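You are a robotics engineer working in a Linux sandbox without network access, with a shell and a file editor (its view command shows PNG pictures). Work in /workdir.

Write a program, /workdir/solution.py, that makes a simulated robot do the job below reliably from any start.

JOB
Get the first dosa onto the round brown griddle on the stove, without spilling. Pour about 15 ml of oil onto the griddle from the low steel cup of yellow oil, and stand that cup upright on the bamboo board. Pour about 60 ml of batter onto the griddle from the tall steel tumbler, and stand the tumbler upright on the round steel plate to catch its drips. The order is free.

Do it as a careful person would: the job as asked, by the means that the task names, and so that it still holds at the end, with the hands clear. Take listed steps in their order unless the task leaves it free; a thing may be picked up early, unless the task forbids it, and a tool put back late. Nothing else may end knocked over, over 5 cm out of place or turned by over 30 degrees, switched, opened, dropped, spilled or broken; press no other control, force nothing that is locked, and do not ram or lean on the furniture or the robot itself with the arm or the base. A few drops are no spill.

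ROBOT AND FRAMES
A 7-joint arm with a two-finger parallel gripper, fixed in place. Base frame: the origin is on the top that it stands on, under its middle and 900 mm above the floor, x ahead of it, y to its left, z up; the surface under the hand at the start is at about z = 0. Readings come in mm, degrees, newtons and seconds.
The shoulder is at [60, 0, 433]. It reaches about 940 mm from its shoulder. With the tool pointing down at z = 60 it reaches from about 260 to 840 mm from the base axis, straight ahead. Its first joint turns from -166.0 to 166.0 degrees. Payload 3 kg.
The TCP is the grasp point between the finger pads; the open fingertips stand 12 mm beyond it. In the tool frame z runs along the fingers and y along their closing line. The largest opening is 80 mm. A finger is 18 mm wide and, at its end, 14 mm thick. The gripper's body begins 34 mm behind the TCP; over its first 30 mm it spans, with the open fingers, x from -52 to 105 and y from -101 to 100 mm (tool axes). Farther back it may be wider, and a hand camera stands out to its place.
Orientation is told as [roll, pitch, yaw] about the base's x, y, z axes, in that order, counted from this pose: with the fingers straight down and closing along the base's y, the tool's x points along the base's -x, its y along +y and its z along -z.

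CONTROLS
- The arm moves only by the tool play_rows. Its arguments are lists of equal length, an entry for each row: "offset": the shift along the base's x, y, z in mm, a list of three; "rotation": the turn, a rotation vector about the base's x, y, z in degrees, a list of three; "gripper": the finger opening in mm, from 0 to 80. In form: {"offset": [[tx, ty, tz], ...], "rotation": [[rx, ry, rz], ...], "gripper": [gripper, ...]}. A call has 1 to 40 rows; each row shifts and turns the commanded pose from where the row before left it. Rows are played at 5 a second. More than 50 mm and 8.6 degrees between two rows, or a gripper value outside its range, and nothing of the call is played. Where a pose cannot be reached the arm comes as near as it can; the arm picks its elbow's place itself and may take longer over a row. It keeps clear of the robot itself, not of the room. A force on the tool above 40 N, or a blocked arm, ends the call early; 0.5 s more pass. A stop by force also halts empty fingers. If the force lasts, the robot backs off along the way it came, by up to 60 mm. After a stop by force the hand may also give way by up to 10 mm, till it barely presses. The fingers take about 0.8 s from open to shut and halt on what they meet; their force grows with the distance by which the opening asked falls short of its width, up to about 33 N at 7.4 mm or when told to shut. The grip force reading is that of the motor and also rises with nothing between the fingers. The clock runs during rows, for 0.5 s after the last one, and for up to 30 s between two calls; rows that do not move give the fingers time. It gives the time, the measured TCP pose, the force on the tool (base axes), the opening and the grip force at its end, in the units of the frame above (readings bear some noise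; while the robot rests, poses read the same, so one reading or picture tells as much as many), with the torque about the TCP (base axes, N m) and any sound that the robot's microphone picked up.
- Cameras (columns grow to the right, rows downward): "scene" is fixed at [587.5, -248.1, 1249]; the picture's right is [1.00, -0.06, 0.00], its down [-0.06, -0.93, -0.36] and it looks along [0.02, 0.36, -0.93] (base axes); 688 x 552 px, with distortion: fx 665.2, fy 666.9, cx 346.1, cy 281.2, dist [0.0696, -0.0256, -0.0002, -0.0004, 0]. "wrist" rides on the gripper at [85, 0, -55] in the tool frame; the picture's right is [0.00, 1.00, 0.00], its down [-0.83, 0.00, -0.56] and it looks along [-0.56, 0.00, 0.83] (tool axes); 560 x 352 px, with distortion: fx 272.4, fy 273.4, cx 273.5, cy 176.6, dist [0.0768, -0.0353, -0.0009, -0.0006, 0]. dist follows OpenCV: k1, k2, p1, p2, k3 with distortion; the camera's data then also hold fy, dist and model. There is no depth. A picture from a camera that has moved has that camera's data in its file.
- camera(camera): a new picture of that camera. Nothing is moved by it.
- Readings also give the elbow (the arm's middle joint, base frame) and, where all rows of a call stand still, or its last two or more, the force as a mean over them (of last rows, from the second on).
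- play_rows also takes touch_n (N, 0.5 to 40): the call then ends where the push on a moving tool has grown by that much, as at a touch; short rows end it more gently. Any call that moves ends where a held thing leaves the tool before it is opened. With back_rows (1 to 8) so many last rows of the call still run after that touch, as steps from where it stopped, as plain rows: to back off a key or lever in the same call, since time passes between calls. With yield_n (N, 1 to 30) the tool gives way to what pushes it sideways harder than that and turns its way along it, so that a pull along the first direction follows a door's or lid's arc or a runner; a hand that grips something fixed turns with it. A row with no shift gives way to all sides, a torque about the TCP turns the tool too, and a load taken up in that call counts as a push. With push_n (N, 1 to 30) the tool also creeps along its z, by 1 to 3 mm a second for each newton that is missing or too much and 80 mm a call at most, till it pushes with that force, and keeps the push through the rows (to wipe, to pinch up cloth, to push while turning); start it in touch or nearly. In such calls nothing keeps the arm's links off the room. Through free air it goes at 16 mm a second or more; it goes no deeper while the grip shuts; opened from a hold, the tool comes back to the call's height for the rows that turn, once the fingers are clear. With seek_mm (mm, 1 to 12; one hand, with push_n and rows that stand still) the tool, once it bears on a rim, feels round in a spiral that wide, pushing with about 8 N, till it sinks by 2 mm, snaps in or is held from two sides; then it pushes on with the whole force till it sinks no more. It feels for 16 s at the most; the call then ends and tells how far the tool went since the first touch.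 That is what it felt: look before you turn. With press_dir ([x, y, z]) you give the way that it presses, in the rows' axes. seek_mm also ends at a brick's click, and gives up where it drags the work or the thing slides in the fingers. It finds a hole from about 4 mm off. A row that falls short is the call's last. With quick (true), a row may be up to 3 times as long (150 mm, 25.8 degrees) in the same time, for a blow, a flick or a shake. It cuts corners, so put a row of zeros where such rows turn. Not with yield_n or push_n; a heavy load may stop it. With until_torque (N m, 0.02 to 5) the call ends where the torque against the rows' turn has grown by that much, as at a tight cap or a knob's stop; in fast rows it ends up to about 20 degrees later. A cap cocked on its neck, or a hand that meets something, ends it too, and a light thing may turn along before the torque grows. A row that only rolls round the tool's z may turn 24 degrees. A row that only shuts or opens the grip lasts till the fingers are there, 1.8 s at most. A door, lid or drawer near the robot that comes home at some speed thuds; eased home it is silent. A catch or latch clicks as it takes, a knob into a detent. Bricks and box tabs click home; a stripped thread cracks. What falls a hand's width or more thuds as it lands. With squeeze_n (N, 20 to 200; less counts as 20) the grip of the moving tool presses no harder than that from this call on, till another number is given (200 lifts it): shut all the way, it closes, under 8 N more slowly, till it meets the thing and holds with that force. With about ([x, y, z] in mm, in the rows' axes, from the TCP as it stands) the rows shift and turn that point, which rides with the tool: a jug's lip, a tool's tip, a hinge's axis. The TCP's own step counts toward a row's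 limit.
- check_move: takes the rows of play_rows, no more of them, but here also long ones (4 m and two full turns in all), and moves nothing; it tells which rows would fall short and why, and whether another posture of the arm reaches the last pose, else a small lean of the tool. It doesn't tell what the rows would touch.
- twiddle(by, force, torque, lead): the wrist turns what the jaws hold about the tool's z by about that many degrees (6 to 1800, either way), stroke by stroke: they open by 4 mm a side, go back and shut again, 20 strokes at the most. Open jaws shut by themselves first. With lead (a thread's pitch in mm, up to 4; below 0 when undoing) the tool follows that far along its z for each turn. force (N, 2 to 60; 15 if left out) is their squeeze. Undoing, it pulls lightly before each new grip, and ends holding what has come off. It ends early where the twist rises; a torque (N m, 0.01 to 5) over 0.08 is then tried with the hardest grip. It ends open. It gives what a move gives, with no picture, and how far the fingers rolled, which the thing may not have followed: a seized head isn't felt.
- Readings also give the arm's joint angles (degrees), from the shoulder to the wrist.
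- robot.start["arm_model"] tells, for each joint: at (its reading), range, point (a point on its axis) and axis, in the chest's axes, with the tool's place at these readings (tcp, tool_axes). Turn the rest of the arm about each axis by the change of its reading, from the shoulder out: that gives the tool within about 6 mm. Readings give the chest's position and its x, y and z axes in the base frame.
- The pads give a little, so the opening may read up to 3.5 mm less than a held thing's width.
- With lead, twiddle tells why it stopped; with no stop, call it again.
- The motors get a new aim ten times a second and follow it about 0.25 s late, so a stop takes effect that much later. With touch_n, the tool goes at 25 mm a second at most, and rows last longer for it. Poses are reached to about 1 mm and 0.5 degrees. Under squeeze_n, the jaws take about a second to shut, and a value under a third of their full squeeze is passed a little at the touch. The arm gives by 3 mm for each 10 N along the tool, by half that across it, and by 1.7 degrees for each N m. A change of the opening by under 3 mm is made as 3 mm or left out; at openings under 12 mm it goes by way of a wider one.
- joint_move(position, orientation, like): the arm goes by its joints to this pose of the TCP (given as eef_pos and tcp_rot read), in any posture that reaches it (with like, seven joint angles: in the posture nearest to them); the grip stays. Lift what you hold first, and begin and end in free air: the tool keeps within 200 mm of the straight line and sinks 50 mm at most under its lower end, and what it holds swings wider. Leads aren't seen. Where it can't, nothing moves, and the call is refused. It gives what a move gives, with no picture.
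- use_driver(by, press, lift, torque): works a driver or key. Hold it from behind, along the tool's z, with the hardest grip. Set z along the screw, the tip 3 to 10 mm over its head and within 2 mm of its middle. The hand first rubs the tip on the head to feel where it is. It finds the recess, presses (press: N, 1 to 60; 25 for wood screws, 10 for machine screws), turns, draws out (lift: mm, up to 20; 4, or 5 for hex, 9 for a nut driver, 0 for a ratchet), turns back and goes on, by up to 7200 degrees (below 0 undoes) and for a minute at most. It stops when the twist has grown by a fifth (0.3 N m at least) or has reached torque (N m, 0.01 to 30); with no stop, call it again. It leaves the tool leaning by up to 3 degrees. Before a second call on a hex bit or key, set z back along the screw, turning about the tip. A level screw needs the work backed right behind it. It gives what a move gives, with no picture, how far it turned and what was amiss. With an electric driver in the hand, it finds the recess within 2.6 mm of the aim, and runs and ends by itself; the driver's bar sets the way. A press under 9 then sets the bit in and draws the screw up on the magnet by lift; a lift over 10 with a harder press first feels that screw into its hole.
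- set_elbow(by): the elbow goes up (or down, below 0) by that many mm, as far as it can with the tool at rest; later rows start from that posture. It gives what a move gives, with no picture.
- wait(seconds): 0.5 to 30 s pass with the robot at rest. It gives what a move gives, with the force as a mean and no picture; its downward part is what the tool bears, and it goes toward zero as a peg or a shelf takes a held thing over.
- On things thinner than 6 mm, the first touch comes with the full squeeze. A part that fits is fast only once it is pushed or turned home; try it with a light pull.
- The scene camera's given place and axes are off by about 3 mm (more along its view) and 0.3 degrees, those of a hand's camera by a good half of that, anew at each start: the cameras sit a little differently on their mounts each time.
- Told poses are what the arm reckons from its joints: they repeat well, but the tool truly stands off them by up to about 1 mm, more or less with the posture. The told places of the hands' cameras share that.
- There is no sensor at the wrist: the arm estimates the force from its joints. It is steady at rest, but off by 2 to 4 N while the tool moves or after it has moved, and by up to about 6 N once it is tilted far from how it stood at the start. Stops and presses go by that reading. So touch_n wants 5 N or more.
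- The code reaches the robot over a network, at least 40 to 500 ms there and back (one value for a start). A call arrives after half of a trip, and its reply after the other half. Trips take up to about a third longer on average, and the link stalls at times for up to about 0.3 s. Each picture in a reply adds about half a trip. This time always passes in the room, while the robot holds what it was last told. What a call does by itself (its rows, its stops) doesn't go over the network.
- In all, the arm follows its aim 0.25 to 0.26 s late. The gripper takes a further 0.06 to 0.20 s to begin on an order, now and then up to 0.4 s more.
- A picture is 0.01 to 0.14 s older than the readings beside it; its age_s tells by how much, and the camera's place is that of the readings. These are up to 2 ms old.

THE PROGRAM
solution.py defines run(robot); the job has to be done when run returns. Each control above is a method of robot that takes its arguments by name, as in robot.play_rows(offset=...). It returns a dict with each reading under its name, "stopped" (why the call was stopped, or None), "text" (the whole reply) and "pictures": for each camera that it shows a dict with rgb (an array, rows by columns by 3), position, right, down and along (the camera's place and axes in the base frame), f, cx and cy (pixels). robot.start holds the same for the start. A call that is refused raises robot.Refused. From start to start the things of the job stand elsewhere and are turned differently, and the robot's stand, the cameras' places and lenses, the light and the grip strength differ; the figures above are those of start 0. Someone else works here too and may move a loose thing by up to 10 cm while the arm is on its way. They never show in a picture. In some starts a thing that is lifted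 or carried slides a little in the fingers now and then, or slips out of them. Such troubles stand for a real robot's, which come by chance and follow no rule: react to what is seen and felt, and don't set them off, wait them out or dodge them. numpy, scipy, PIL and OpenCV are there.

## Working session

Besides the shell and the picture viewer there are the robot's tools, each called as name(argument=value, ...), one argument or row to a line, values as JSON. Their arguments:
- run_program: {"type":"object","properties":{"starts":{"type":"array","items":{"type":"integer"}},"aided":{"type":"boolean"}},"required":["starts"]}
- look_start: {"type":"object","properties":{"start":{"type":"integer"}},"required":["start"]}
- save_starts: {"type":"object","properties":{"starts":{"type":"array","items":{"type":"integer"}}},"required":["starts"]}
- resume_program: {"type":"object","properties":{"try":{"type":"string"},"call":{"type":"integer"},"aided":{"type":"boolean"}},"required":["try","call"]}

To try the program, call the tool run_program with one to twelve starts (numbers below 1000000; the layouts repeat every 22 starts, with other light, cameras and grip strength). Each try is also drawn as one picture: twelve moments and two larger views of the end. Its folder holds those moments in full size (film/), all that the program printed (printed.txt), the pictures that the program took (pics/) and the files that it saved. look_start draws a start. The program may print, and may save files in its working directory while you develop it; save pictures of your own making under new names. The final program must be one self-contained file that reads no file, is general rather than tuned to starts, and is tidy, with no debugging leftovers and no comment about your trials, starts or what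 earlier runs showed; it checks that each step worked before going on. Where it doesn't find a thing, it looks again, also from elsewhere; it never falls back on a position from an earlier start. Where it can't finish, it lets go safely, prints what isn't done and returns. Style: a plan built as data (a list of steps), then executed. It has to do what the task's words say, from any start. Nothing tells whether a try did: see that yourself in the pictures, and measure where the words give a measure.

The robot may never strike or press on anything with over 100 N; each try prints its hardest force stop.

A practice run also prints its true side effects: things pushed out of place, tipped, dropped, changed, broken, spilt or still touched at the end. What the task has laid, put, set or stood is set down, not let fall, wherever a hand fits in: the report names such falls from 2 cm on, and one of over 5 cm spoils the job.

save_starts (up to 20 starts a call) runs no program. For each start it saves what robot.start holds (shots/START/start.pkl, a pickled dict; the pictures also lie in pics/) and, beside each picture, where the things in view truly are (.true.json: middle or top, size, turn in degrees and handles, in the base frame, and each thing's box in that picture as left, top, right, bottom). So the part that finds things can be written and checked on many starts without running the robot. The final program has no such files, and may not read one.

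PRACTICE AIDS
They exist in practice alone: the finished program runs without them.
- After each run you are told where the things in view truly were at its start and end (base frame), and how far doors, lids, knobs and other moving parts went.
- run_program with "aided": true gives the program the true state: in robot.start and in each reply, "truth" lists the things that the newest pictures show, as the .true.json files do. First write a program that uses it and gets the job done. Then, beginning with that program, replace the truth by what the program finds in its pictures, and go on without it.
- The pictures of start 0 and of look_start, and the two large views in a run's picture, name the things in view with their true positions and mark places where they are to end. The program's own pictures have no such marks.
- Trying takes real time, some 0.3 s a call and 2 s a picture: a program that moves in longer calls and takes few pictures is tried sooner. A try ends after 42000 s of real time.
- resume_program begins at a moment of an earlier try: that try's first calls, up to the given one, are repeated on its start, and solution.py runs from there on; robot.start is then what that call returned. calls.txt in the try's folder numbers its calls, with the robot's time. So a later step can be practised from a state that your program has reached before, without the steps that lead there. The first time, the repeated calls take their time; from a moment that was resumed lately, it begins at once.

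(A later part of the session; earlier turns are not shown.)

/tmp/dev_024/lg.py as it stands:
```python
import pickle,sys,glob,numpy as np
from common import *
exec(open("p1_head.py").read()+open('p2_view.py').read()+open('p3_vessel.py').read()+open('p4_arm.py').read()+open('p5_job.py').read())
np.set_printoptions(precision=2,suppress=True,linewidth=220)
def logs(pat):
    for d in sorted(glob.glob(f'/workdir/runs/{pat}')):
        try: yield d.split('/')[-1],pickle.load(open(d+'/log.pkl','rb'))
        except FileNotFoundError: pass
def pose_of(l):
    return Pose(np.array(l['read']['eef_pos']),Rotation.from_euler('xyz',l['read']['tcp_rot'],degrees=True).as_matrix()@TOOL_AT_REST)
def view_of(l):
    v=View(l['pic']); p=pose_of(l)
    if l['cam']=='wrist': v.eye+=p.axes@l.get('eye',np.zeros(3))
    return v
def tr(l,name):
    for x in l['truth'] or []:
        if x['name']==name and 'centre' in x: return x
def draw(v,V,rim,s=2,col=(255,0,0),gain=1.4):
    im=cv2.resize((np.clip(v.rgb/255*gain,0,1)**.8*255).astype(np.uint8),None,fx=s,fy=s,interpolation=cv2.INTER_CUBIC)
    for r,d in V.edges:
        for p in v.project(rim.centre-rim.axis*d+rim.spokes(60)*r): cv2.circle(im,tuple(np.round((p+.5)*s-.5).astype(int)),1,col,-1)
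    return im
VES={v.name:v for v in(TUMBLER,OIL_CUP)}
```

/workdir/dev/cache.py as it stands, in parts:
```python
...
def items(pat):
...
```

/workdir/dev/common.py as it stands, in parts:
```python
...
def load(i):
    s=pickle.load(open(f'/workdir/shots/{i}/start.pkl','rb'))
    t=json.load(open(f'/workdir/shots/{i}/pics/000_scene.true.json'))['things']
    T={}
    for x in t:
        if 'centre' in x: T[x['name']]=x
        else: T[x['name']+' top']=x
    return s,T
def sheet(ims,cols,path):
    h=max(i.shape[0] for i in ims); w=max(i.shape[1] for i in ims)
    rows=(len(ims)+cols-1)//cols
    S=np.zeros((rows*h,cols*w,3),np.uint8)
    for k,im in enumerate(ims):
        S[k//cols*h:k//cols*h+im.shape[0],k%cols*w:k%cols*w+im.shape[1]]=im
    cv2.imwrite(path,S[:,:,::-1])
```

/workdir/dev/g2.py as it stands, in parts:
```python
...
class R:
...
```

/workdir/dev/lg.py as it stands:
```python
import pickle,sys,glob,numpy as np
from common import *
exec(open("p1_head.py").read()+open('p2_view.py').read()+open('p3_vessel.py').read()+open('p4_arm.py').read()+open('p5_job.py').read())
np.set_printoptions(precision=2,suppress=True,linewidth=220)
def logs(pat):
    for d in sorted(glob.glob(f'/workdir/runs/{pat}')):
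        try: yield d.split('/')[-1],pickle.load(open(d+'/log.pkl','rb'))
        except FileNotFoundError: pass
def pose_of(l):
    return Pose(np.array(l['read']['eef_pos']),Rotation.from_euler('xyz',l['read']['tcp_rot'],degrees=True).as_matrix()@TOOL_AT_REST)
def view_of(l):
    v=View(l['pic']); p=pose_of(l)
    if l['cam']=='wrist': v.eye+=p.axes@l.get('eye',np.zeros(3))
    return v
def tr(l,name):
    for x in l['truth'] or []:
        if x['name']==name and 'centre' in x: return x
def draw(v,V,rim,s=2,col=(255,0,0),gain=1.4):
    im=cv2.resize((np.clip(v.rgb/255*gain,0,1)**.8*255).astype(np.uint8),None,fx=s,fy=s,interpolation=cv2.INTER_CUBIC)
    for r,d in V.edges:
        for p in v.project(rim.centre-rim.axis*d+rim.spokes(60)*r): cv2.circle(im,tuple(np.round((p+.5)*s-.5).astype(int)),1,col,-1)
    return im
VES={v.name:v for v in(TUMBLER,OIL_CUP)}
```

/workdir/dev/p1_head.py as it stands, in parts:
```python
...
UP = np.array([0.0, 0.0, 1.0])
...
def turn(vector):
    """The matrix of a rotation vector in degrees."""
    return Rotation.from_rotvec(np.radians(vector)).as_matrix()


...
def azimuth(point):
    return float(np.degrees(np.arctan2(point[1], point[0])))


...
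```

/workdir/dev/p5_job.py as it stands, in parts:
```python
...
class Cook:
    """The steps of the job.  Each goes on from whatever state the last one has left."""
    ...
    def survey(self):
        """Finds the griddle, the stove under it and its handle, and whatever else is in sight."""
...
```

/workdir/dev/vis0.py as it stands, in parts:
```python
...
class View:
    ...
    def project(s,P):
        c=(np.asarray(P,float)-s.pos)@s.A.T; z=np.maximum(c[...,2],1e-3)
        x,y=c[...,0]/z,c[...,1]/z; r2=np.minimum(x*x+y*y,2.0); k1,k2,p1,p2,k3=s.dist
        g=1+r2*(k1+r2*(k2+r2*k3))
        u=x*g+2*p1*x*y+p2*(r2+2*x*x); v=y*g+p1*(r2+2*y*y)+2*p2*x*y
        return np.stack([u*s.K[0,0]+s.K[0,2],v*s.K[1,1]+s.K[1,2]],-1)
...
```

View /workdir/viz/end_scene.png

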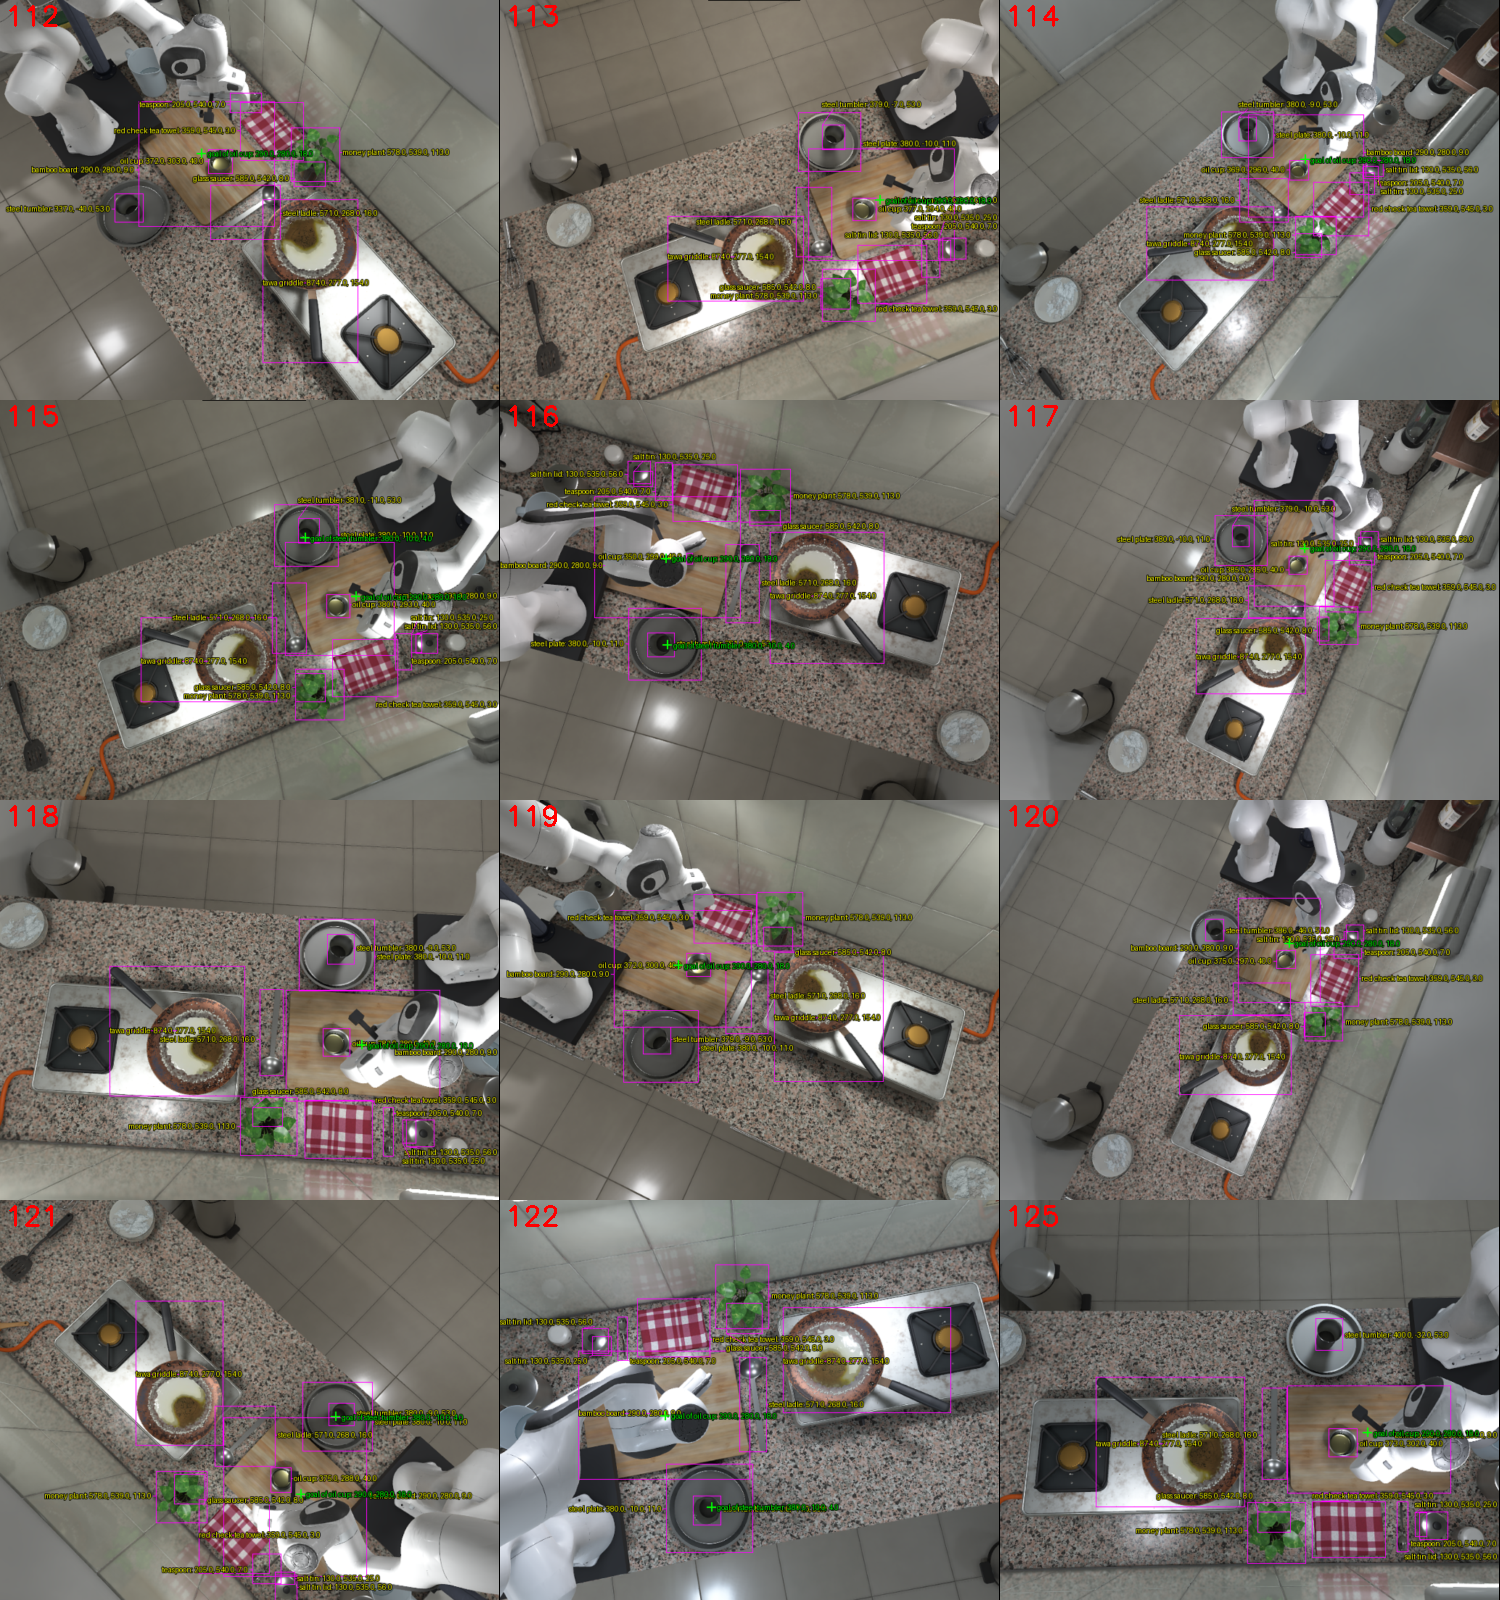

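View /workdir/viz/end_wrist.png

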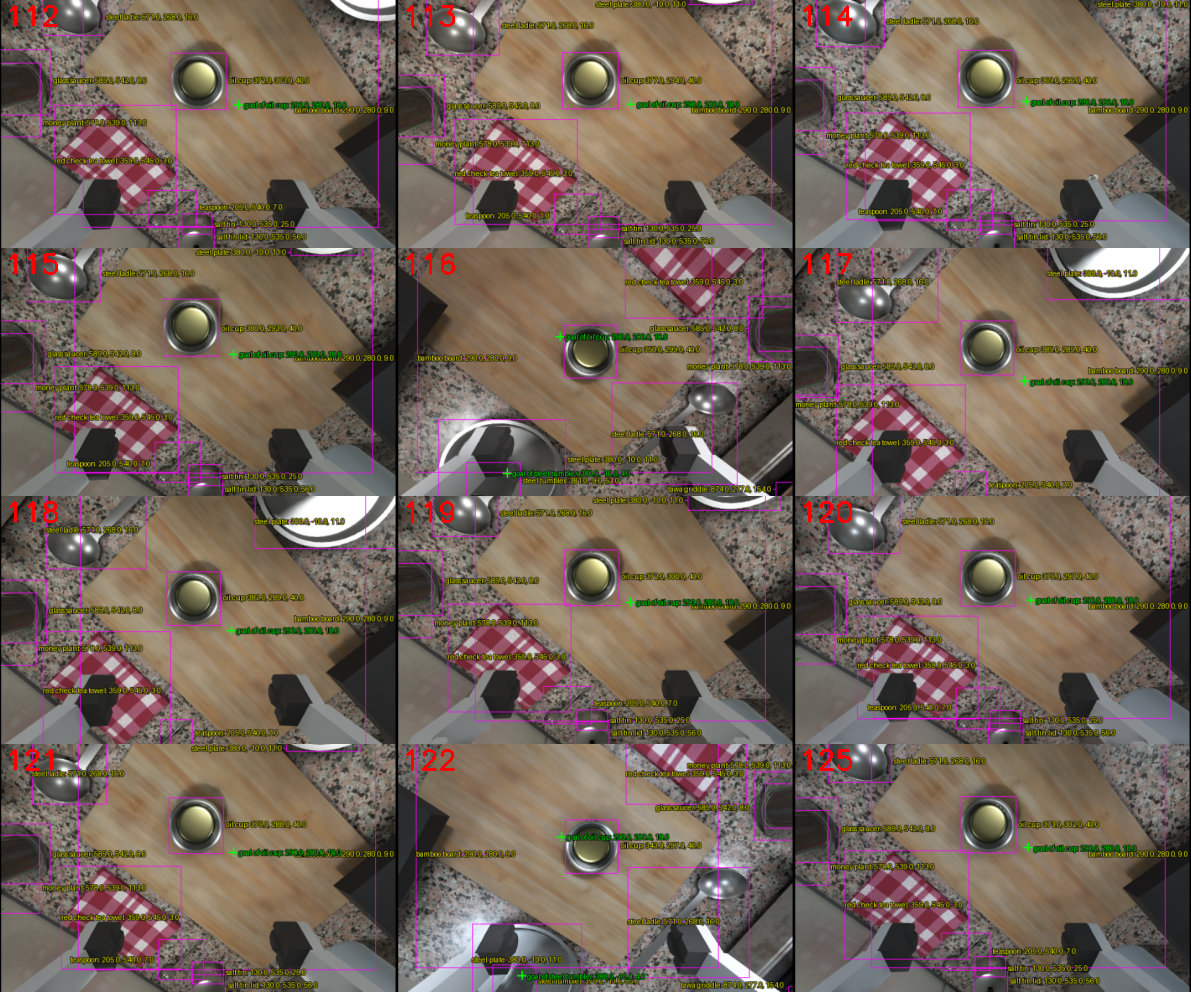

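run_program(
  starts=[123,124,126,127,128,129,130,131,132,133,149,153],
  aided=false,
)

```text
start 123: the program ran to its end; ended at 250 s after 115 calls; force stops 0; side effects: none; picture: runs/033_start123/film.png
truly, at the start (base frame, mm): oil cup middle [842.0, 51.0, 22.0], turned 12.0 degrees; tawa griddle middle [874.0, 277.0, 154.0], turned -38.0 degrees; bamboo board top [290.0, 280.0, 18.0], turned 0.0 degrees; steel tumbler middle [674.0, -114.0, 49.0], turned 108.0 degrees; steel plate top [372.0, -61.0, 4.0], turned 90.0 degrees; bamboo board middle [290.0, 280.0, 9.0], turned 0.0 degrees
truly, at the end (base frame, mm): oil cup middle [361.0, 301.0, 40.0], turned 84.0 degrees; tawa griddle middle [874.0, 277.0, 154.0], turned -38.0 degrees; bamboo board top [290.0, 280.0, 18.0], turned 0.0 degrees; steel tumbler middle [372.0, -62.0, 53.0], turned 35.0 degrees; steel plate top [372.0, -61.0, 4.0], turned 90.0 degrees; bamboo board middle [290.0, 280.0, 9.0], turned 0.0 degrees; steel ladle middle [571.0, 268.0, 16.0], turned 88.0 degrees; red check tea towel middle [359.0, 545.0, 3.0], its own corners [[461.0, 469.0, 1.0], [462.0, 475.0, 3.0], [454.0, 473.0, 4.0], [452.0, 471.0, 7.0]], 26% lying open; money plant middle [578.0, 539.0, 113.0], turned 0.0 degrees; salt tin lid middle [130.0, 535.0, 56.0], turned 0.0 degrees; glass saucer middle [585.0, 542.0, 8.0], turned 0.0 degrees; steel plate middle [372.0, -61.0, 11.0], turned 90.0 degrees; teaspoon middle [205.0, 540.0, 7.0], turned 85.0 degrees
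truly, parts that move: left stove knob turns from 0 (shut) to 165 (open) degrees: 0 at the start, 0 to 0 on the way, 0 at the end; top right drawer unit drawer slides from 0 (shut) to 475 (open) mm: 0 at the start, 0 to 0 on the way, 0 at the end; second right drawer unit drawer slides from 0 (shut) to 475 (open) mm: 0 at the start, 0 to 0 on the way, 0 at the end; right stove knob turns from 0 (shut) to 165 (open) degrees: 0 at the start, 0 to 0 on the way, 0 at the end; dial turns from 0 (shut) to 355 (open) degrees: 0 at the start, 0 to 0 on the way, 0 at the end
About 61 ml poured from the steel tumbler.
About 17 ml poured from the oil cup.
Done.

start 124: the program ran to its end; ended at 242 s after 115 calls; force stops 0; side effects: none; picture: runs/033_start124/film.png
truly, at the start (base frame, mm): oil cup middle [786.0, 33.0, 22.0], turned 113.0 degrees; tawa griddle middle [874.0, 277.0, 154.0], turned -38.0 degrees; bamboo board top [290.0, 280.0, 18.0], turned 0.0 degrees; steel tumbler middle [718.0, -100.0, 49.0], turned 68.0 degrees; steel plate top [380.0, -10.0, 4.0], turned 0.0 degrees; bamboo board middle [290.0, 280.0, 9.0], turned 0.0 degrees; salt tin lid middle [130.0, 535.0, 56.0], turned 0.0 degrees
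truly, at the end (base frame, mm): oil cup middle [374.0, 302.0, 40.0], turned 72.0 degrees; tawa griddle middle [874.0, 277.0, 154.0], turned -38.0 degrees; bamboo board top [290.0, 280.0, 18.0], turned 0.0 degrees; steel tumbler middle [377.0, -8.0, 53.0], turned 11.0 degrees; bamboo board middle [290.0, 280.0, 9.0], turned 0.0 degrees; red check tea towel middle [359.0, 545.0, 3.0], its own corners [[461.0, 469.0, 1.0], [462.0, 475.0, 3.0], [454.0, 473.0, 4.0], [452.0, 471.0, 7.0]], 26% lying open; steel ladle middle [571.0, 268.0, 16.0], turned 88.0 degrees; salt tin lid middle [130.0, 535.0, 56.0], turned 0.0 degrees; teaspoon middle [205.0, 540.0, 7.0], turned 85.0 degrees; money plant middle [578.0, 539.0, 113.0], turned 0.0 degrees; salt tin middle [130.0, 535.0, 25.0], turned 0.0 degrees; glass saucer middle [585.0, 542.0, 8.0], turned 0.0 degrees; steel plate middle [380.0, -10.0, 11.0], turned 0.0 degrees
truly, parts that move: left stove knob turns from 0 (shut) to 165 (open) degrees: 0 at the start, 0 to 0 on the way, 0 at the end; top right drawer unit drawer slides from 0 (shut) to 475 (open) mm: 0 at the start, 0 to 0 on the way, 0 at the end; right stove knob turns from 0 (shut) to 165 (open) degrees: 0 at the start, 0 to 0 on the way, 0 at the end; dial turns from 0 (shut) to 355 (open) degrees: 0 at the start, 0 to 0 on the way, 0 at the end
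About 62 ml poured from the steel tumbler.
About 15 ml poured from the oil cup.
Done.

start 126: the program ran to its end; ended at 254 s after 116 calls; force stops 0; side effects: none; picture: runs/033_start126/film.png
truly, at the start (base frame, mm): oil cup middle [801.0, 2.0, 22.0], turned -22.0 degrees; tawa griddle middle [874.0, 277.0, 154.0], turned -38.0 degrees; bamboo board top [290.0, 280.0, 18.0], turned 0.0 degrees; steel tumbler middle [605.0, 47.0, 49.0], turned -125.0 degrees; steel plate top [313.0, -48.0, 4.0], turned -95.0 degrees
truly, at the end (base frame, mm): oil cup middle [371.0, 291.0, 40.0], turned 11.0 degrees; tawa griddle middle [874.0, 277.0, 154.0], turned -38.0 degrees; bamboo board top [290.0, 280.0, 18.0], turned 0.0 degrees; steel tumbler middle [313.0, -47.0, 53.0], turned 148.0 degrees; steel plate top [313.0, -48.0, 4.0], turned -95.0 degrees; bamboo board middle [290.0, 280.0, 9.0], turned 0.0 degrees; steel ladle middle [571.0, 268.0, 16.0], turned 88.0 degrees; red check tea towel middle [359.0, 545.0, 3.0], its own corners [[461.0, 469.0, 1.0], [462.0, 475.0, 3.0], [454.0, 473.0, 4.0], [452.0, 471.0, 7.0]], 26% lying open; salt tin lid middle [130.0, 535.0, 56.0], turned 0.0 degrees; money plant middle [578.0, 539.0, 113.0], turned 0.0 degrees; teaspoon middle [205.0, 540.0, 7.0], turned 85.0 degrees; salt tin middle [130.0, 535.0, 25.0], turned 0.0 degrees; glass saucer middle [585.0, 542.0, 8.0], turned 0.0 degrees
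truly, parts that move: left stove knob turns from 0 (shut) to 165 (open) degrees: 0 at the start, 0 to 0 on the way, 0 at the end; right stove knob turns from 0 (shut) to 165 (open) degrees: 0 at the start, 0 to 0 on the way, 0 at the end
About 61 ml poured from the steel tumbler.
About 15 ml poured from the oil cup.
Done.

start 127: the program ran to its end; ended at 272 s after 122 calls; force stops 0; side effects: none; picture: runs/033_start127/film.png
truly, at the start (base frame, mm): oil cup middle [647.0, -561.0, 22.0], turned 175.0 degrees; tawa griddle middle [814.0, -422.0, 154.0], turned -83.0 degrees; bamboo board top [403.0, -7.0, 18.0], turned -45.0 degrees; steel tumbler middle [342.0, -371.0, 49.0], turned -7.0 degrees; steel plate top [161.0, -224.0, 4.0], turned 49.0 degrees; steel ladle middle [593.0, -214.0, 16.0], turned 43.0 degrees
truly, at the end (base frame, mm): oil cup middle [442.0, -21.0, 40.0], turned -100.0 degrees; tawa griddle middle [814.0, -422.0, 154.0], turned -83.0 degrees; bamboo board top [403.0, -7.0, 18.0], turned -45.0 degrees; steel tumbler middle [163.0, -226.0, 53.0], turned -98.0 degrees; steel plate top [161.0, -224.0, 4.0], turned 49.0 degrees; bamboo board middle [403.0, -7.0, 9.0], turned -45.0 degrees; steel ladle middle [593.0, -214.0, 16.0], turned 43.0 degrees; red check tea towel middle [639.0, 131.0, 3.0], its own corners [[657.0, 5.0, 1.0], [662.0, 10.0, 3.0], [656.0, 14.0, 4.0], [653.0, 13.0, 7.0]], 26% lying open; salt tin lid middle [470.0, 287.0, 56.0], turned -45.0 degrees; steel plate middle [161.0, -224.0, 11.0], turned 49.0 degrees; money plant middle [790.0, -27.0, 113.0], turned -45.0 degrees; teaspoon middle [527.0, 237.0, 7.0], turned 40.0 degrees; salt tin middle [470.0, 287.0, 25.0], turned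 -45.0 degrees
truly, parts that move: dial turns from 0 (shut) to 355 (open) degrees: 0 at the start, 0 to 0 on the way, 0 at the end; left stove knob turns from 0 (shut) to 165 (open) degrees: 0 at the start, 0 to 0 on the way, 0 at the end
Trouble: the arm was stopped: stopped in row 23: the arm was blocked; the commanded pose is now the measured one
About 62 ml poured from the steel tumbler.
About 17 ml poured from the oil cup.
Done.

start 128: the program ran to its end; ended at 291 s after 115 calls; force stops 0; side effects: none; picture: runs/033_start128/film.png
truly, at the start (base frame, mm): oil cup middle [883.0, -3.0, 22.0], turned -156.0 degrees; tawa griddle middle [874.0, 277.0, 154.0], turned -38.0 degrees; bamboo board top [290.0, 280.0, 18.0], turned 0.0 degrees; steel tumbler middle [630.0, -7.0, 49.0], turned -156.0 degrees; steel plate top [380.0, -10.0, 4.0], turned 0.0 degrees; steel plate middle [380.0, -10.0, 11.0], turned 0.0 degrees; steel ladle middle [571.0, 268.0, 16.0], turned 88.0 degrees
truly, at the end (base frame, mm): oil cup middle [380.0, 293.0, 40.0], turned 166.0 degrees; tawa griddle middle [874.0, 277.0, 154.0], turned -38.0 degrees; bamboo board top [290.0, 280.0, 18.0], turned 0.0 degrees; steel tumbler middle [381.0, -10.0, 53.0], turned 132.0 degrees; bamboo board middle [290.0, 280.0, 9.0], turned 0.0 degrees; steel ladle middle [571.0, 268.0, 16.0], turned 88.0 degrees; red check tea towel middle [359.0, 545.0, 3.0], its own corners [[461.0, 469.0, 1.0], [462.0, 475.0, 3.0], [454.0, 473.0, 4.0], [452.0, 471.0, 7.0]], 26% lying open; salt tin lid middle [130.0, 535.0, 56.0], turned 0.0 degrees; money plant middle [578.0, 539.0, 113.0], turned 0.0 degrees; teaspoon middle [205.0, 540.0, 7.0], turned 85.0 degrees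; salt tin middle [130.0, 535.0, 25.0], turned 0.0 degrees; glass saucer middle [585.0, 542.0, 8.0], turned 0.0 degrees; steel plate middle [380.0, -10.0, 11.0], turned 0.0 degrees
truly, parts that move: left stove knob turns from 0 (shut) to 165 (open) degrees: 0 at the start, 0 to 0 on the way, 0 at the end; right stove knob turns from 0 (shut) to 165 (open) degrees: 0 at the start, 0 to 0 on the way, 0 at the end
About 62 ml poured from the steel tumbler.
About 15 ml poured from the oil cup.
Done.

start 129: the program ran to its end; ended at 243 s after 115 calls; force stops 0; side effects: none; picture: runs/033_start129/film.png
truly, at the start (base frame, mm): oil cup middle [780.0, 50.0, 22.0], turned -159.0 degrees; tawa griddle middle [874.0, 277.0, 154.0], turned -38.0 degrees; bamboo board top [290.0, 280.0, 18.0], turned 0.0 degrees; steel tumbler middle [604.0, 8.0, 49.0], turned 141.0 degrees; steel plate top [380.0, -10.0, 4.0], turned 0.0 degrees; steel ladle middle [571.0, 268.0, 16.0], turned 88.0 degrees
truly, at the end (base frame, mm): oil cup middle [374.0, 300.0, 40.0], turned -132.0 degrees; tawa griddle middle [874.0, 277.0, 154.0], turned -38.0 degrees; bamboo board top [290.0, 280.0, 18.0], turned 0.0 degrees; steel tumbler middle [381.0, -11.0, 53.0], turned 69.0 degrees; bamboo board middle [290.0, 280.0, 9.0], turned 0.0 degrees; steel ladle middle [571.0, 268.0, 16.0], turned 88.0 degrees; red check tea towel middle [359.0, 545.0, 3.0], its own corners [[461.0, 469.0, 1.0], [462.0, 475.0, 3.0], [454.0, 473.0, 4.0], [452.0, 471.0, 7.0]], 26% lying open; money plant middle [578.0, 539.0, 113.0], turned 0.0 degrees; steel plate middle [380.0, -10.0, 11.0], turned 0.0 degrees; glass saucer middle [585.0, 542.0, 8.0], turned 0.0 degrees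; salt tin lid middle [130.0, 535.0, 56.0], turned 0.0 degrees; teaspoon middle [205.0, 540.0, 7.0], turned 85.0 degrees; pan support middle [800.0, 335.0, 109.0], turned 0.0 degrees
truly, parts that move: left stove knob turns from 0 (shut) to 165 (open) degrees: 0 at the start, 0 to 0 on the way, 0 at the end; right stove knob turns from 0 (shut) to 165 (open) degrees: 0 at the start, 0 to 0 on the way, 0 at the end; dial turns from 0 (shut) to 355 (open) degrees: 0 at the start, 0 to 0 on the way, 0 at the end
About 61 ml poured from the steel tumbler.
About 14 ml poured from the oil cup.
Done.

start 130: the program ran to its end; ended at 272 s after 115 calls; force stops 0; side effects: none; picture: runs/033_start130/film.png
truly, at the start (base frame, mm): oil cup middle [839.0, -67.0, 22.0], turned -119.0 degrees; tawa griddle middle [874.0, 277.0, 154.0], turned -38.0 degrees; bamboo board top [290.0, 280.0, 18.0], turned 0.0 degrees; steel tumbler middle [628.0, -17.0, 49.0], turned 33.0 degrees; steel plate top [385.0, -59.0, 4.0], turned -177.0 degrees
truly, at the end (base frame, mm): oil cup middle [372.0, 304.0, 40.0], turned -131.0 degrees; tawa griddle middle [874.0, 277.0, 154.0], turned -38.0 degrees; bamboo board top [290.0, 280.0, 18.0], turned 0.0 degrees; steel tumbler middle [386.0, -58.0, 53.0], turned -45.0 degrees; steel plate top [385.0, -59.0, 4.0], turned -177.0 degrees; bamboo board middle [290.0, 280.0, 9.0], turned 0.0 degrees; red check tea towel middle [359.0, 545.0, 3.0], its own corners [[461.0, 469.0, 1.0], [462.0, 475.0, 3.0], [454.0, 473.0, 4.0], [452.0, 471.0, 7.0]], 26% lying open; steel ladle middle [571.0, 268.0, 16.0], turned 88.0 degrees; salt tin lid middle [130.0, 535.0, 56.0], turned 0.0 degrees; teaspoon middle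 [205.0, 540.0, 7.0], turned 85.0 degrees; money plant middle [578.0, 539.0, 113.0], turned 0.0 degrees; salt tin middle [130.0, 535.0, 25.0], turned 0.0 degrees; glass saucer middle [585.0, 542.0, 8.0], turned 0.0 degrees
truly, parts that move: left stove knob turns from 0 (shut) to 165 (open) degrees: 0 at the start, 0 to 0 on the way, 0 at the end; right stove knob turns from 0 (shut) to 165 (open) degrees: 0 at the start, 0 to 0 on the way, 0 at the end
About 61 ml poured from the steel tumbler.
About 16 ml poured from the oil cup.
Done.

start 131: the program ran to its end; ended at 282 s after 117 calls; force stops 0; side effects: none; picture: runs/033_start131/film.png
truly, at the start (base frame, mm): oil cup middle [814.0, 97.0, 22.0], turned -175.0 degrees; tawa griddle middle [874.0, 277.0, 154.0], turned -38.0 degrees; bamboo board top [290.0, 280.0, 18.0], turned 0.0 degrees; steel tumbler middle [610.0, -88.0, 49.0], turned 125.0 degrees
truly, at the end (base frame, mm): oil cup middle [350.0, 300.0, 40.0], turned -127.0 degrees; tawa griddle middle [874.0, 277.0, 154.0], turned -38.0 degrees; bamboo board top [290.0, 280.0, 18.0], turned 0.0 degrees; steel tumbler middle [279.0, -38.0, 53.0], turned 53.0 degrees; steel plate top [279.0, -41.0, 4.0], turned 83.0 degrees; bamboo board middle [290.0, 280.0, 9.0], turned 0.0 degrees; steel ladle middle [571.0, 268.0, 16.0], turned 88.0 degrees; red check tea towel middle [359.0, 545.0, 3.0], its own corners [[461.0, 469.0, 1.0], [462.0, 475.0, 3.0], [454.0, 473.0, 4.0], [452.0, 471.0, 7.0]], 26% lying open; money plant middle [578.0, 539.0, 113.0], turned 0.0 degrees; salt tin lid middle [130.0, 535.0, 56.0], turned 0.0 degrees; steel plate middle [279.0, -41.0, 11.0], turned 83.0 degrees; teaspoon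 middle [205.0, 540.0, 7.0], turned 85.0 degrees; glass saucer middle [585.0, 542.0, 8.0], turned 0.0 degrees; salt tin middle [130.0, 535.0, 25.0], turned 0.0 degrees
truly, parts that move: left stove knob turns from 0 (shut) to 165 (open) degrees: 0 at the start, 0 to 0 on the way, 0 at the end; top right drawer unit drawer slides from 0 (shut) to 475 (open) mm: 0 at the start, 0 to 0 on the way, 0 at the end; right stove knob turns from 0 (shut) to 165 (open) degrees: 0 at the start, 0 to 0 on the way, 0 at the end; dial turns from 0 (shut) to 355 (open) degrees: 0 at the start, 0 to 0 on the way, 0 at the end
About 62 ml poured from the steel tumbler.
About 16 ml poured from the oil cup.
Done.

start 132: the program ran to its end; ended at 287 s after 116 calls; force stops 0; side effects: none; picture: runs/033_start132/film.png
truly, at the start (base frame, mm): oil cup middle [699.0, -78.0, 22.0], turned -16.0 degrees; tawa griddle middle [874.0, 277.0, 154.0], turned -38.0 degrees; bamboo board top [290.0, 280.0, 18.0], turned 0.0 degrees; steel tumbler middle [656.0, 56.0, 49.0], turned 112.0 degrees; steel plate top [321.0, -45.0, 4.0], turned -103.0 degrees
truly, at the end (base frame, mm): oil cup middle [360.0, 301.0, 40.0], turned 37.0 degrees; tawa griddle middle [874.0, 277.0, 154.0], turned -38.0 degrees; bamboo board top [290.0, 280.0, 18.0], turned 0.0 degrees; steel tumbler middle [323.0, -45.0, 53.0], turned 139.0 degrees; bamboo board middle [290.0, 280.0, 9.0], turned 0.0 degrees; red check tea towel middle [359.0, 545.0, 3.0], its own corners [[461.0, 469.0, 1.0], [462.0, 475.0, 3.0], [454.0, 473.0, 4.0], [452.0, 471.0, 7.0]], 26% lying open; steel ladle middle [571.0, 268.0, 16.0], turned 88.0 degrees; salt tin lid middle [130.0, 535.0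, 56.0], turned 0.0 degrees; teaspoon middle [205.0, 540.0, 7.0], turned 85.0 degrees; salt tin middle [130.0, 535.0, 25.0], turned 0.0 degrees; money plant middle [578.0, 539.0, 113.0], turned 0.0 degrees; glass saucer middle [585.0, 542.0, 8.0], turned 0.0 degrees
truly, parts that move: left stove knob turns from 0 (shut) to 165 (open) degrees: 0 at the start, 0 to 0 on the way, 0 at the end; top right drawer unit drawer slides from 0 (shut) to 475 (open) mm: 0 at the start, 0 to 0 on the way, 0 at the end; right stove knob turns from 0 (shut) to 165 (open) degrees: 0 at the start, 0 to 0 on the way, 0 at the end; dial turns from 0 (shut) to 355 (open) degrees: 0 at the start, 0 to 0 on the way, 0 at the end
About 61 ml poured from the steel tumbler.
About 14 ml poured from the oil cup.
Done.

start 133: the program ran to its end; ended at 249 s after 115 calls; force stops 0; side effects: none; picture: runs/033_start133/film.png
truly, at the start (base frame, mm): oil cup middle [852.0, -69.0, 22.0], turned -39.0 degrees; tawa griddle middle [874.0, 277.0, 154.0], turned -38.0 degrees; bamboo board top [290.0, 280.0, 18.0], turned 0.0 degrees; steel tumbler middle [584.0, -33.0, 49.0], turned -47.0 degrees; steel plate top [380.0, -10.0, 4.0], turned 0.0 degrees; steel plate middle [380.0, -10.0, 11.0], turned 0.0 degrees
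truly, at the end (base frame, mm): oil cup middle [372.0, 303.0, 40.0], turned -56.0 degrees; tawa griddle middle [874.0, 277.0, 154.0], turned -38.0 degrees; bamboo board top [290.0, 280.0, 18.0], turned 0.0 degrees; steel tumbler middle [382.0, -10.0, 53.0], turned -114.0 degrees; bamboo board middle [290.0, 280.0, 9.0], turned 0.0 degrees; red check tea towel middle [359.0, 545.0, 3.0], its own corners [[461.0, 469.0, 1.0], [462.0, 475.0, 3.0], [454.0, 473.0, 4.0], [452.0, 471.0, 7.0]], 26% lying open; steel ladle middle [571.0, 268.0, 16.0], turned 88.0 degrees; salt tin lid middle [130.0, 535.0, 56.0], turned 0.0 degrees; teaspoon middle [205.0, 540.0, 7.0], turned 85.0 degrees; money plant middle [578.0, 539.0, 113.0], turned 0.0 degrees; salt tin middle [130.0, 535.0, 25.0], turned 0.0 degrees; glass saucer middle [585.0, 542.0, 8.0], turned 0.0 degrees; steel plate middle [380.0, -10.0, 11.0], turned 0.0 degrees
truly, parts that move: left stove knob turns from 0 (shut) to 165 (open) degrees: 0 at the start, 0 to 0 on the way, 0 at the end; right stove knob turns from 0 (shut) to 165 (open) degrees: 0 at the start, 0 to 0 on the way, 0 at the end; dial turns from 0 (shut) to 355 (open) degrees: 0 at the start, 0 to 0 on the way, 0 at the end
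About 62 ml poured from the steel tumbler.
About 14 ml poured from the oil cup.
Done.

start 149: the program ran to its end; ended at 285 s after 116 calls; force stops 0; side effects: none; picture: runs/033_start149/film.png
truly, at the start (base frame, mm): oil cup middle [647.0, -561.0, 22.0], turned 175.0 degrees; tawa griddle middle [814.0, -422.0, 154.0], turned -83.0 degrees; bamboo board top [403.0, -7.0, 18.0], turned -45.0 degrees; steel tumbler middle [342.0, -371.0, 49.0], turned -7.0 degrees; steel plate top [161.0, -224.0, 4.0], turned 49.0 degrees; bamboo board middle [403.0, -7.0, 9.0], turned -45.0 degrees
truly, at the end (base frame, mm): oil cup middle [464.0, -38.0, 40.0], turned -102.0 degrees; tawa griddle middle [814.0, -422.0, 154.0], turned -83.0 degrees; bamboo board top [403.0, -7.0, 18.0], turned -45.0 degrees; steel tumbler middle [161.0, -226.0, 53.0], turned -90.0 degrees; steel plate top [161.0, -224.0, 4.0], turned 49.0 degrees; bamboo board middle [403.0, -7.0, 9.0], turned -45.0 degrees; steel ladle middle [593.0, -214.0, 16.0], turned 43.0 degrees; red check tea towel middle [639.0, 131.0, 3.0], its own corners [[657.0, 5.0, 1.0], [662.0, 10.0, 3.0], [656.0, 14.0, 4.0], [653.0, 13.0, 7.0]], 26% lying open; money plant middle [790.0, -27.0, 113.0], turned -45.0 degrees; salt tin lid middle [470.0, 287.0, 56.0], turned -45.0 degrees; teaspoon middle [527.0, 237.0, 7.0], turned 40.0 degrees; steel plate middle [161.0, -224.0, 11.0], turned 49.0 degrees; glass saucer middle [797.0, -30.0, 8.0], turned -45.0 degrees; salt tin middle [470.0, 287.0, 25.0], turned -45.0 degrees
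truly, parts that move: left stove knob turns from 0 (shut) to 165 (open) degrees: 0 at the start, 0 to 0 on the way, 0 at the end; right stove knob turns from 0 (shut) to 165 (open) degrees: 0 at the start, 0 to 0 on the way, 0 at the end; dial turns from 0 (shut) to 355 (open) degrees: 0 at the start, 0 to 0 on the way, 0 at the end
About 60 ml poured from the steel tumbler.
About 16 ml poured from the oil cup.
Done.

start 153: the program ran to its end; ended at 243 s after 116 calls; force stops 0; side effects: none; picture: runs/033_start153/film.png
truly, at the start (base frame, mm): oil cup middle [814.0, 97.0, 22.0], turned -175.0 degrees; tawa griddle middle [874.0, 277.0, 154.0], turned -38.0 degrees; bamboo board top [290.0, 280.0, 18.0], turned 0.0 degrees; steel tumbler middle [610.0, -88.0, 49.0], turned 125.0 degrees; steel plate top [279.0, -41.0, 4.0], turned 83.0 degrees
truly, at the end (base frame, mm): oil cup middle [379.0, 294.0, 40.0], turned -122.0 degrees; tawa griddle middle [874.0, 277.0, 154.0], turned -38.0 degrees; bamboo board top [290.0, 280.0, 18.0], turned 0.0 degrees; steel tumbler middle [280.0, -40.0, 53.0], turned 58.0 degrees; steel plate top [279.0, -41.0, 4.0], turned 83.0 degrees; bamboo board middle [290.0, 280.0, 9.0], turned 0.0 degrees; steel ladle middle [571.0, 268.0, 16.0], turned 88.0 degrees; red check tea towel middle [359.0, 545.0, 3.0], its own corners [[461.0, 469.0, 1.0], [462.0, 475.0, 3.0], [454.0, 473.0, 4.0], [452.0, 471.0, 7.0]], 26% lying open; money plant middle [578.0, 539.0, 113.0], turned 0.0 degrees; steel plate middle [279.0, -41.0, 11.0], turned 83.0 degrees; glass saucer middle [585.0, 542.0, 8.0], turned 0.0 degrees; salt tin lid middle [130.0, 535.0, 56.0], turned 0.0 degrees; pan support middle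 [800.0, 335.0, 109.0], turned 0.0 degrees; teaspoon middle [205.0, 540.0, 7.0], turned 85.0 degrees
truly, parts that move: left stove knob turns from 0 (shut) to 165 (open) degrees: 0 at the start, 0 to 0 on the way, 0 at the end; top right drawer unit drawer slides from 0 (shut) to 475 (open) mm: 0 at the start, 0 to 0 on the way, 0 at the end; right stove knob turns from 0 (shut) to 165 (open) degrees: 0 at the start, 0 to 0 on the way, 0 at the end
About 62 ml poured from the steel tumbler.
About 15 ml poured from the oil cup.
Done.
```

```bash
cd /workdir/runs/033_start127; head -14 calls.txt; ls film; ls pics | head -12; cat pics/000_*.json | head -c 700; echo; ls /workdir/runs/033_start127
```

```text
1 0.1 s camera
2 6.4 s play_rows
3 7.6 s wait
4 8.8 s play_rows
5 9.0 s camera
6 15.7 s play_rows
7 15.8 s camera
8 18.8 s play_rows
9 19.0 s camera
10 20.6 s play_rows
11 24.7 s play_rows
12 26.2 s play_rows
13 26.3 s camera
14 26.7 s camera
00_0s.png
01_9s.png
02_34s.png
03_52s.png
04_76s.png
05_101s.png
06_117s.png
07_143s.png
08_171s.png
09_194s.png
10_232s.png
11_272s.png
000_scene.json
000_scene.png
000_wrist.json
000_wrist.png
001_scene.json
001_scene.png
006_scene.json
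006_scene.png
009_wrist.json
009_wrist.png
011_wrist.json
011_wrist.png
{"position": [419.5, -231.3, 1341.4], "right": [-0.2047, -0.9788, 0.0], "down": [-0.9656, 0.2019, -0.1641], "along": [0.1606, -0.0336, -0.9864], "f": 452.8, "cx": 346.1, "cy": 281.2, "fy": 454.0, "dist": [0.0696, -0.0256, -0.0002, -0.0004, 0], "model": "radial", "age_s": 0.092}{"position": [331.4, -248.7, 443.8], "right": [-0.0006, 1.0, -0.0004], "down": [0.8263, 0.0008, 0.5633], "along": [0.5633, 0.0, -0.8263], "f": 272.4, "cx": 273.5, "cy": 176.6, "fy": 273.4, "dist": [0.0768, -0.0353, -0.0009, -0.0006, 0], "model": "radial", "age_s": 0.087}
calls.txt
film
film.png
pics
printed.txt
solution.py
```

View /workdir/runs/033_start127/film.png

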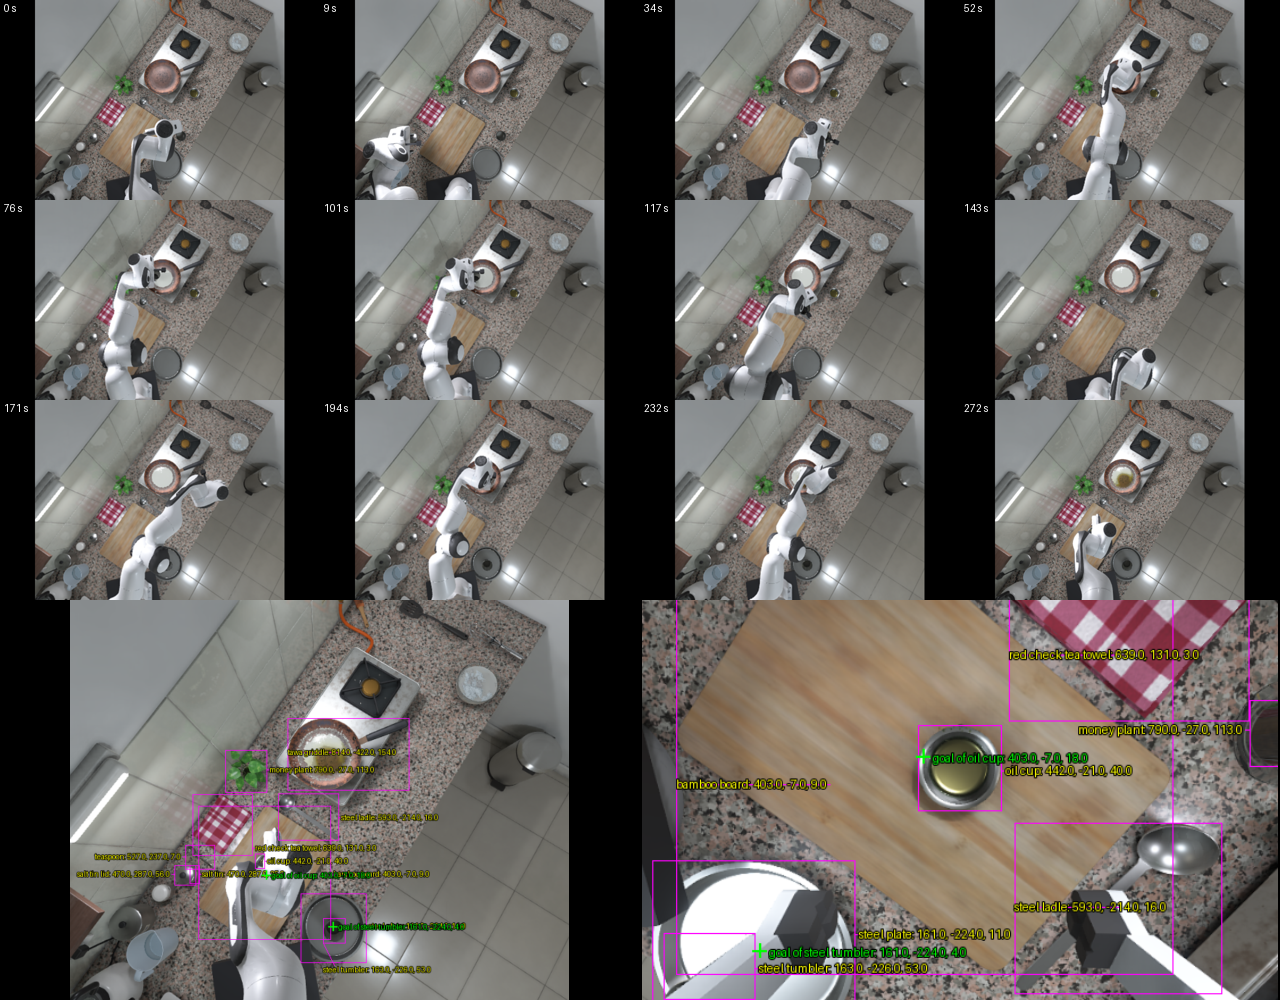

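save_starts(
  starts=[127],
)

```text
shots/127: start.pkl, pics/000_scene.true.json, pics/000_wrist.true.json
```

View /workdir/runs/033_start127/film/01_9s.png

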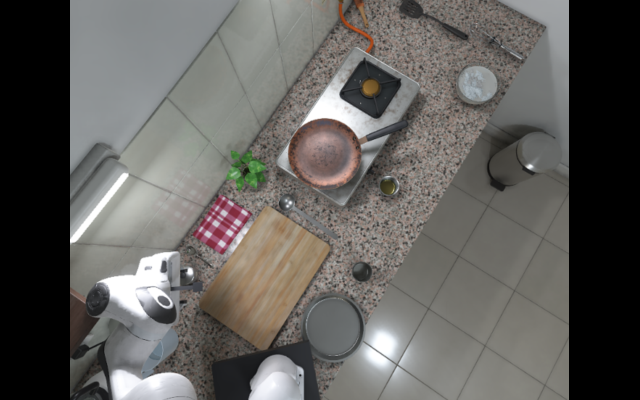

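```bash
cd /workdir/dev; cat > g7.py <<'E'
from g2 import *
import json
s,T=load(127); c=Cook(R(s)); c.note=lambda *w:print(*w)
p=json.load(open('/workdir/runs/033_start127/pics/001_scene.json')); p['rgb']=cv2.imread('/workdir/runs/033_start127/pics/001_scene.png')[...,::-1]
s['pictures']['scene']=p
c.survey()
import collections
seen={}
for d in sorted(glob.glob('/workdir/shots/*')):
    i=int(d.split('/')[-1])
    for f in glob.glob(d+'/pics/*.true.json'):
        for x in json.load(open(f))['things']:
            if 'centre' in x and x['name'] not in ('oil cup','steel tumbler','steel plate'):
                cc=np.array(x['centre']); 
                if i%22==17: cc=turn(45*UP)@cc
                seen.setdefault(x['name'],(cc.round(),x['size']))
for k,v in seen.items(): print(k,*v)
E
python g7.py; python - <<'E'
import cv2,numpy as np
a=[cv2.imread(f'/workdir/shots/{i}/pics/000_scene.png') for i in (1007,1051)]
cv2.imwrite('/workdir/viz/g7.png',np.hstack(a))
E
```

```text
spot griddle 1.25 [ 801. -324.  140.]
stove 314.0 275.0
spot steel plate 0.49 [ 162. -222.   20.]
spot bamboo board 0.97 [480. -54.  18.]
spot steel tumbler 0.67 [330. 483.  96.]
spot oil cup 0.99 [ 648. -555.   25.]Traceback (most recent call last):
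  File "/workdir/dev/g7.py", line 16, in <module>
    seen.setdefault(x['name'],(cc.round(),x['size']))
                                          ~^^^^^^^^
KeyError: 'size'
```

```bash
cd /workdir/dev; sed -i "s/x\['size'\]/x.get('size')/" g7.py; python g7.py | tail -n +7 | cut -c1-90; cat > g8.py <<'E'
from g2 import *
A=[]
for d in sorted(glob.glob('/workdir/shots/*')):
    i=int(d.split('/')[-1]); s,T=load(i); p=np.array(s['eef_pos']); A.append((i%22==17,azimuth(p),np.hypot(*p[:2]),p[2]))
A=np.array(A)
for k in (0,1): B=A[A[:,0]==k]; print(k,len(B),B.min(0),B.max(0))
ims=[]
for i in (127,1007,1051,103+22*41):
    s,T=load(i); v=View(s['pictures']['scene']); im=v.rgb.astype(np.uint8).copy(); Rm=turn((-45 if i%22==17 else 0)*UP)
    def line(a,b,col): cv2.polylines(im,[np.round(v.project(np.linspace(a,b,20)@Rm.T)).astype(np.int32)],False,col,1)
    for x in (0,100,200): line((x,400,575),(x,620,575),(255,255,0))
    for y in (400,500,600): line((0,y,575),(200,y,575),(255,255,0))
    line((0,600,0),(1200,600,0),(0,255,255)); line((230,405,0),(1200,405,0),(0,255,0)); line((230,405,0),(230,-200,0),(0,255,0))
    ims.append(im)
sheet(ims,2,'/workdir/viz/g8.png')
E
python g8.py
```

```text
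tawa griddle [874. 277. 154.] [469.0, 281.0, 57.0]
bamboo board [290. 280.   9.] [470.0, 320.0, 18.0]
red check tea towel [359. 545.   3.] None
salt tin lid [130. 535.  56.] [76.0, 74.0, 37.0]
steel ladle [571. 268.  16.] [253.0, 72.0, 159.0]
honey jar [  0. 557. 618.] [70.0, 70.0, 96.0]
lid [  0. 557. 663.] [60.0, 59.0, 14.0]
flour tin lid [-82. 415. 106.] [118.0, 115.0, 37.0]
pan support [800. 335. 109.] [197.0, 197.0, 34.0]
salt tin [130. 535.  25.] [68.0, 68.0, 50.0]
teaspoon [205. 540.   7.] [140.0, 29.0, 14.0]
money plant [578. 539. 113.] [155.0, 142.0, 216.0]
0 152 [  0.   -33.18 376.73 375.4 ] [  0.    56.16 557.77 482.1 ]
1 9 [  1.   -72.82 384.19 375.6 ] [  1.    -3.69 540.41 471.5 ]
```

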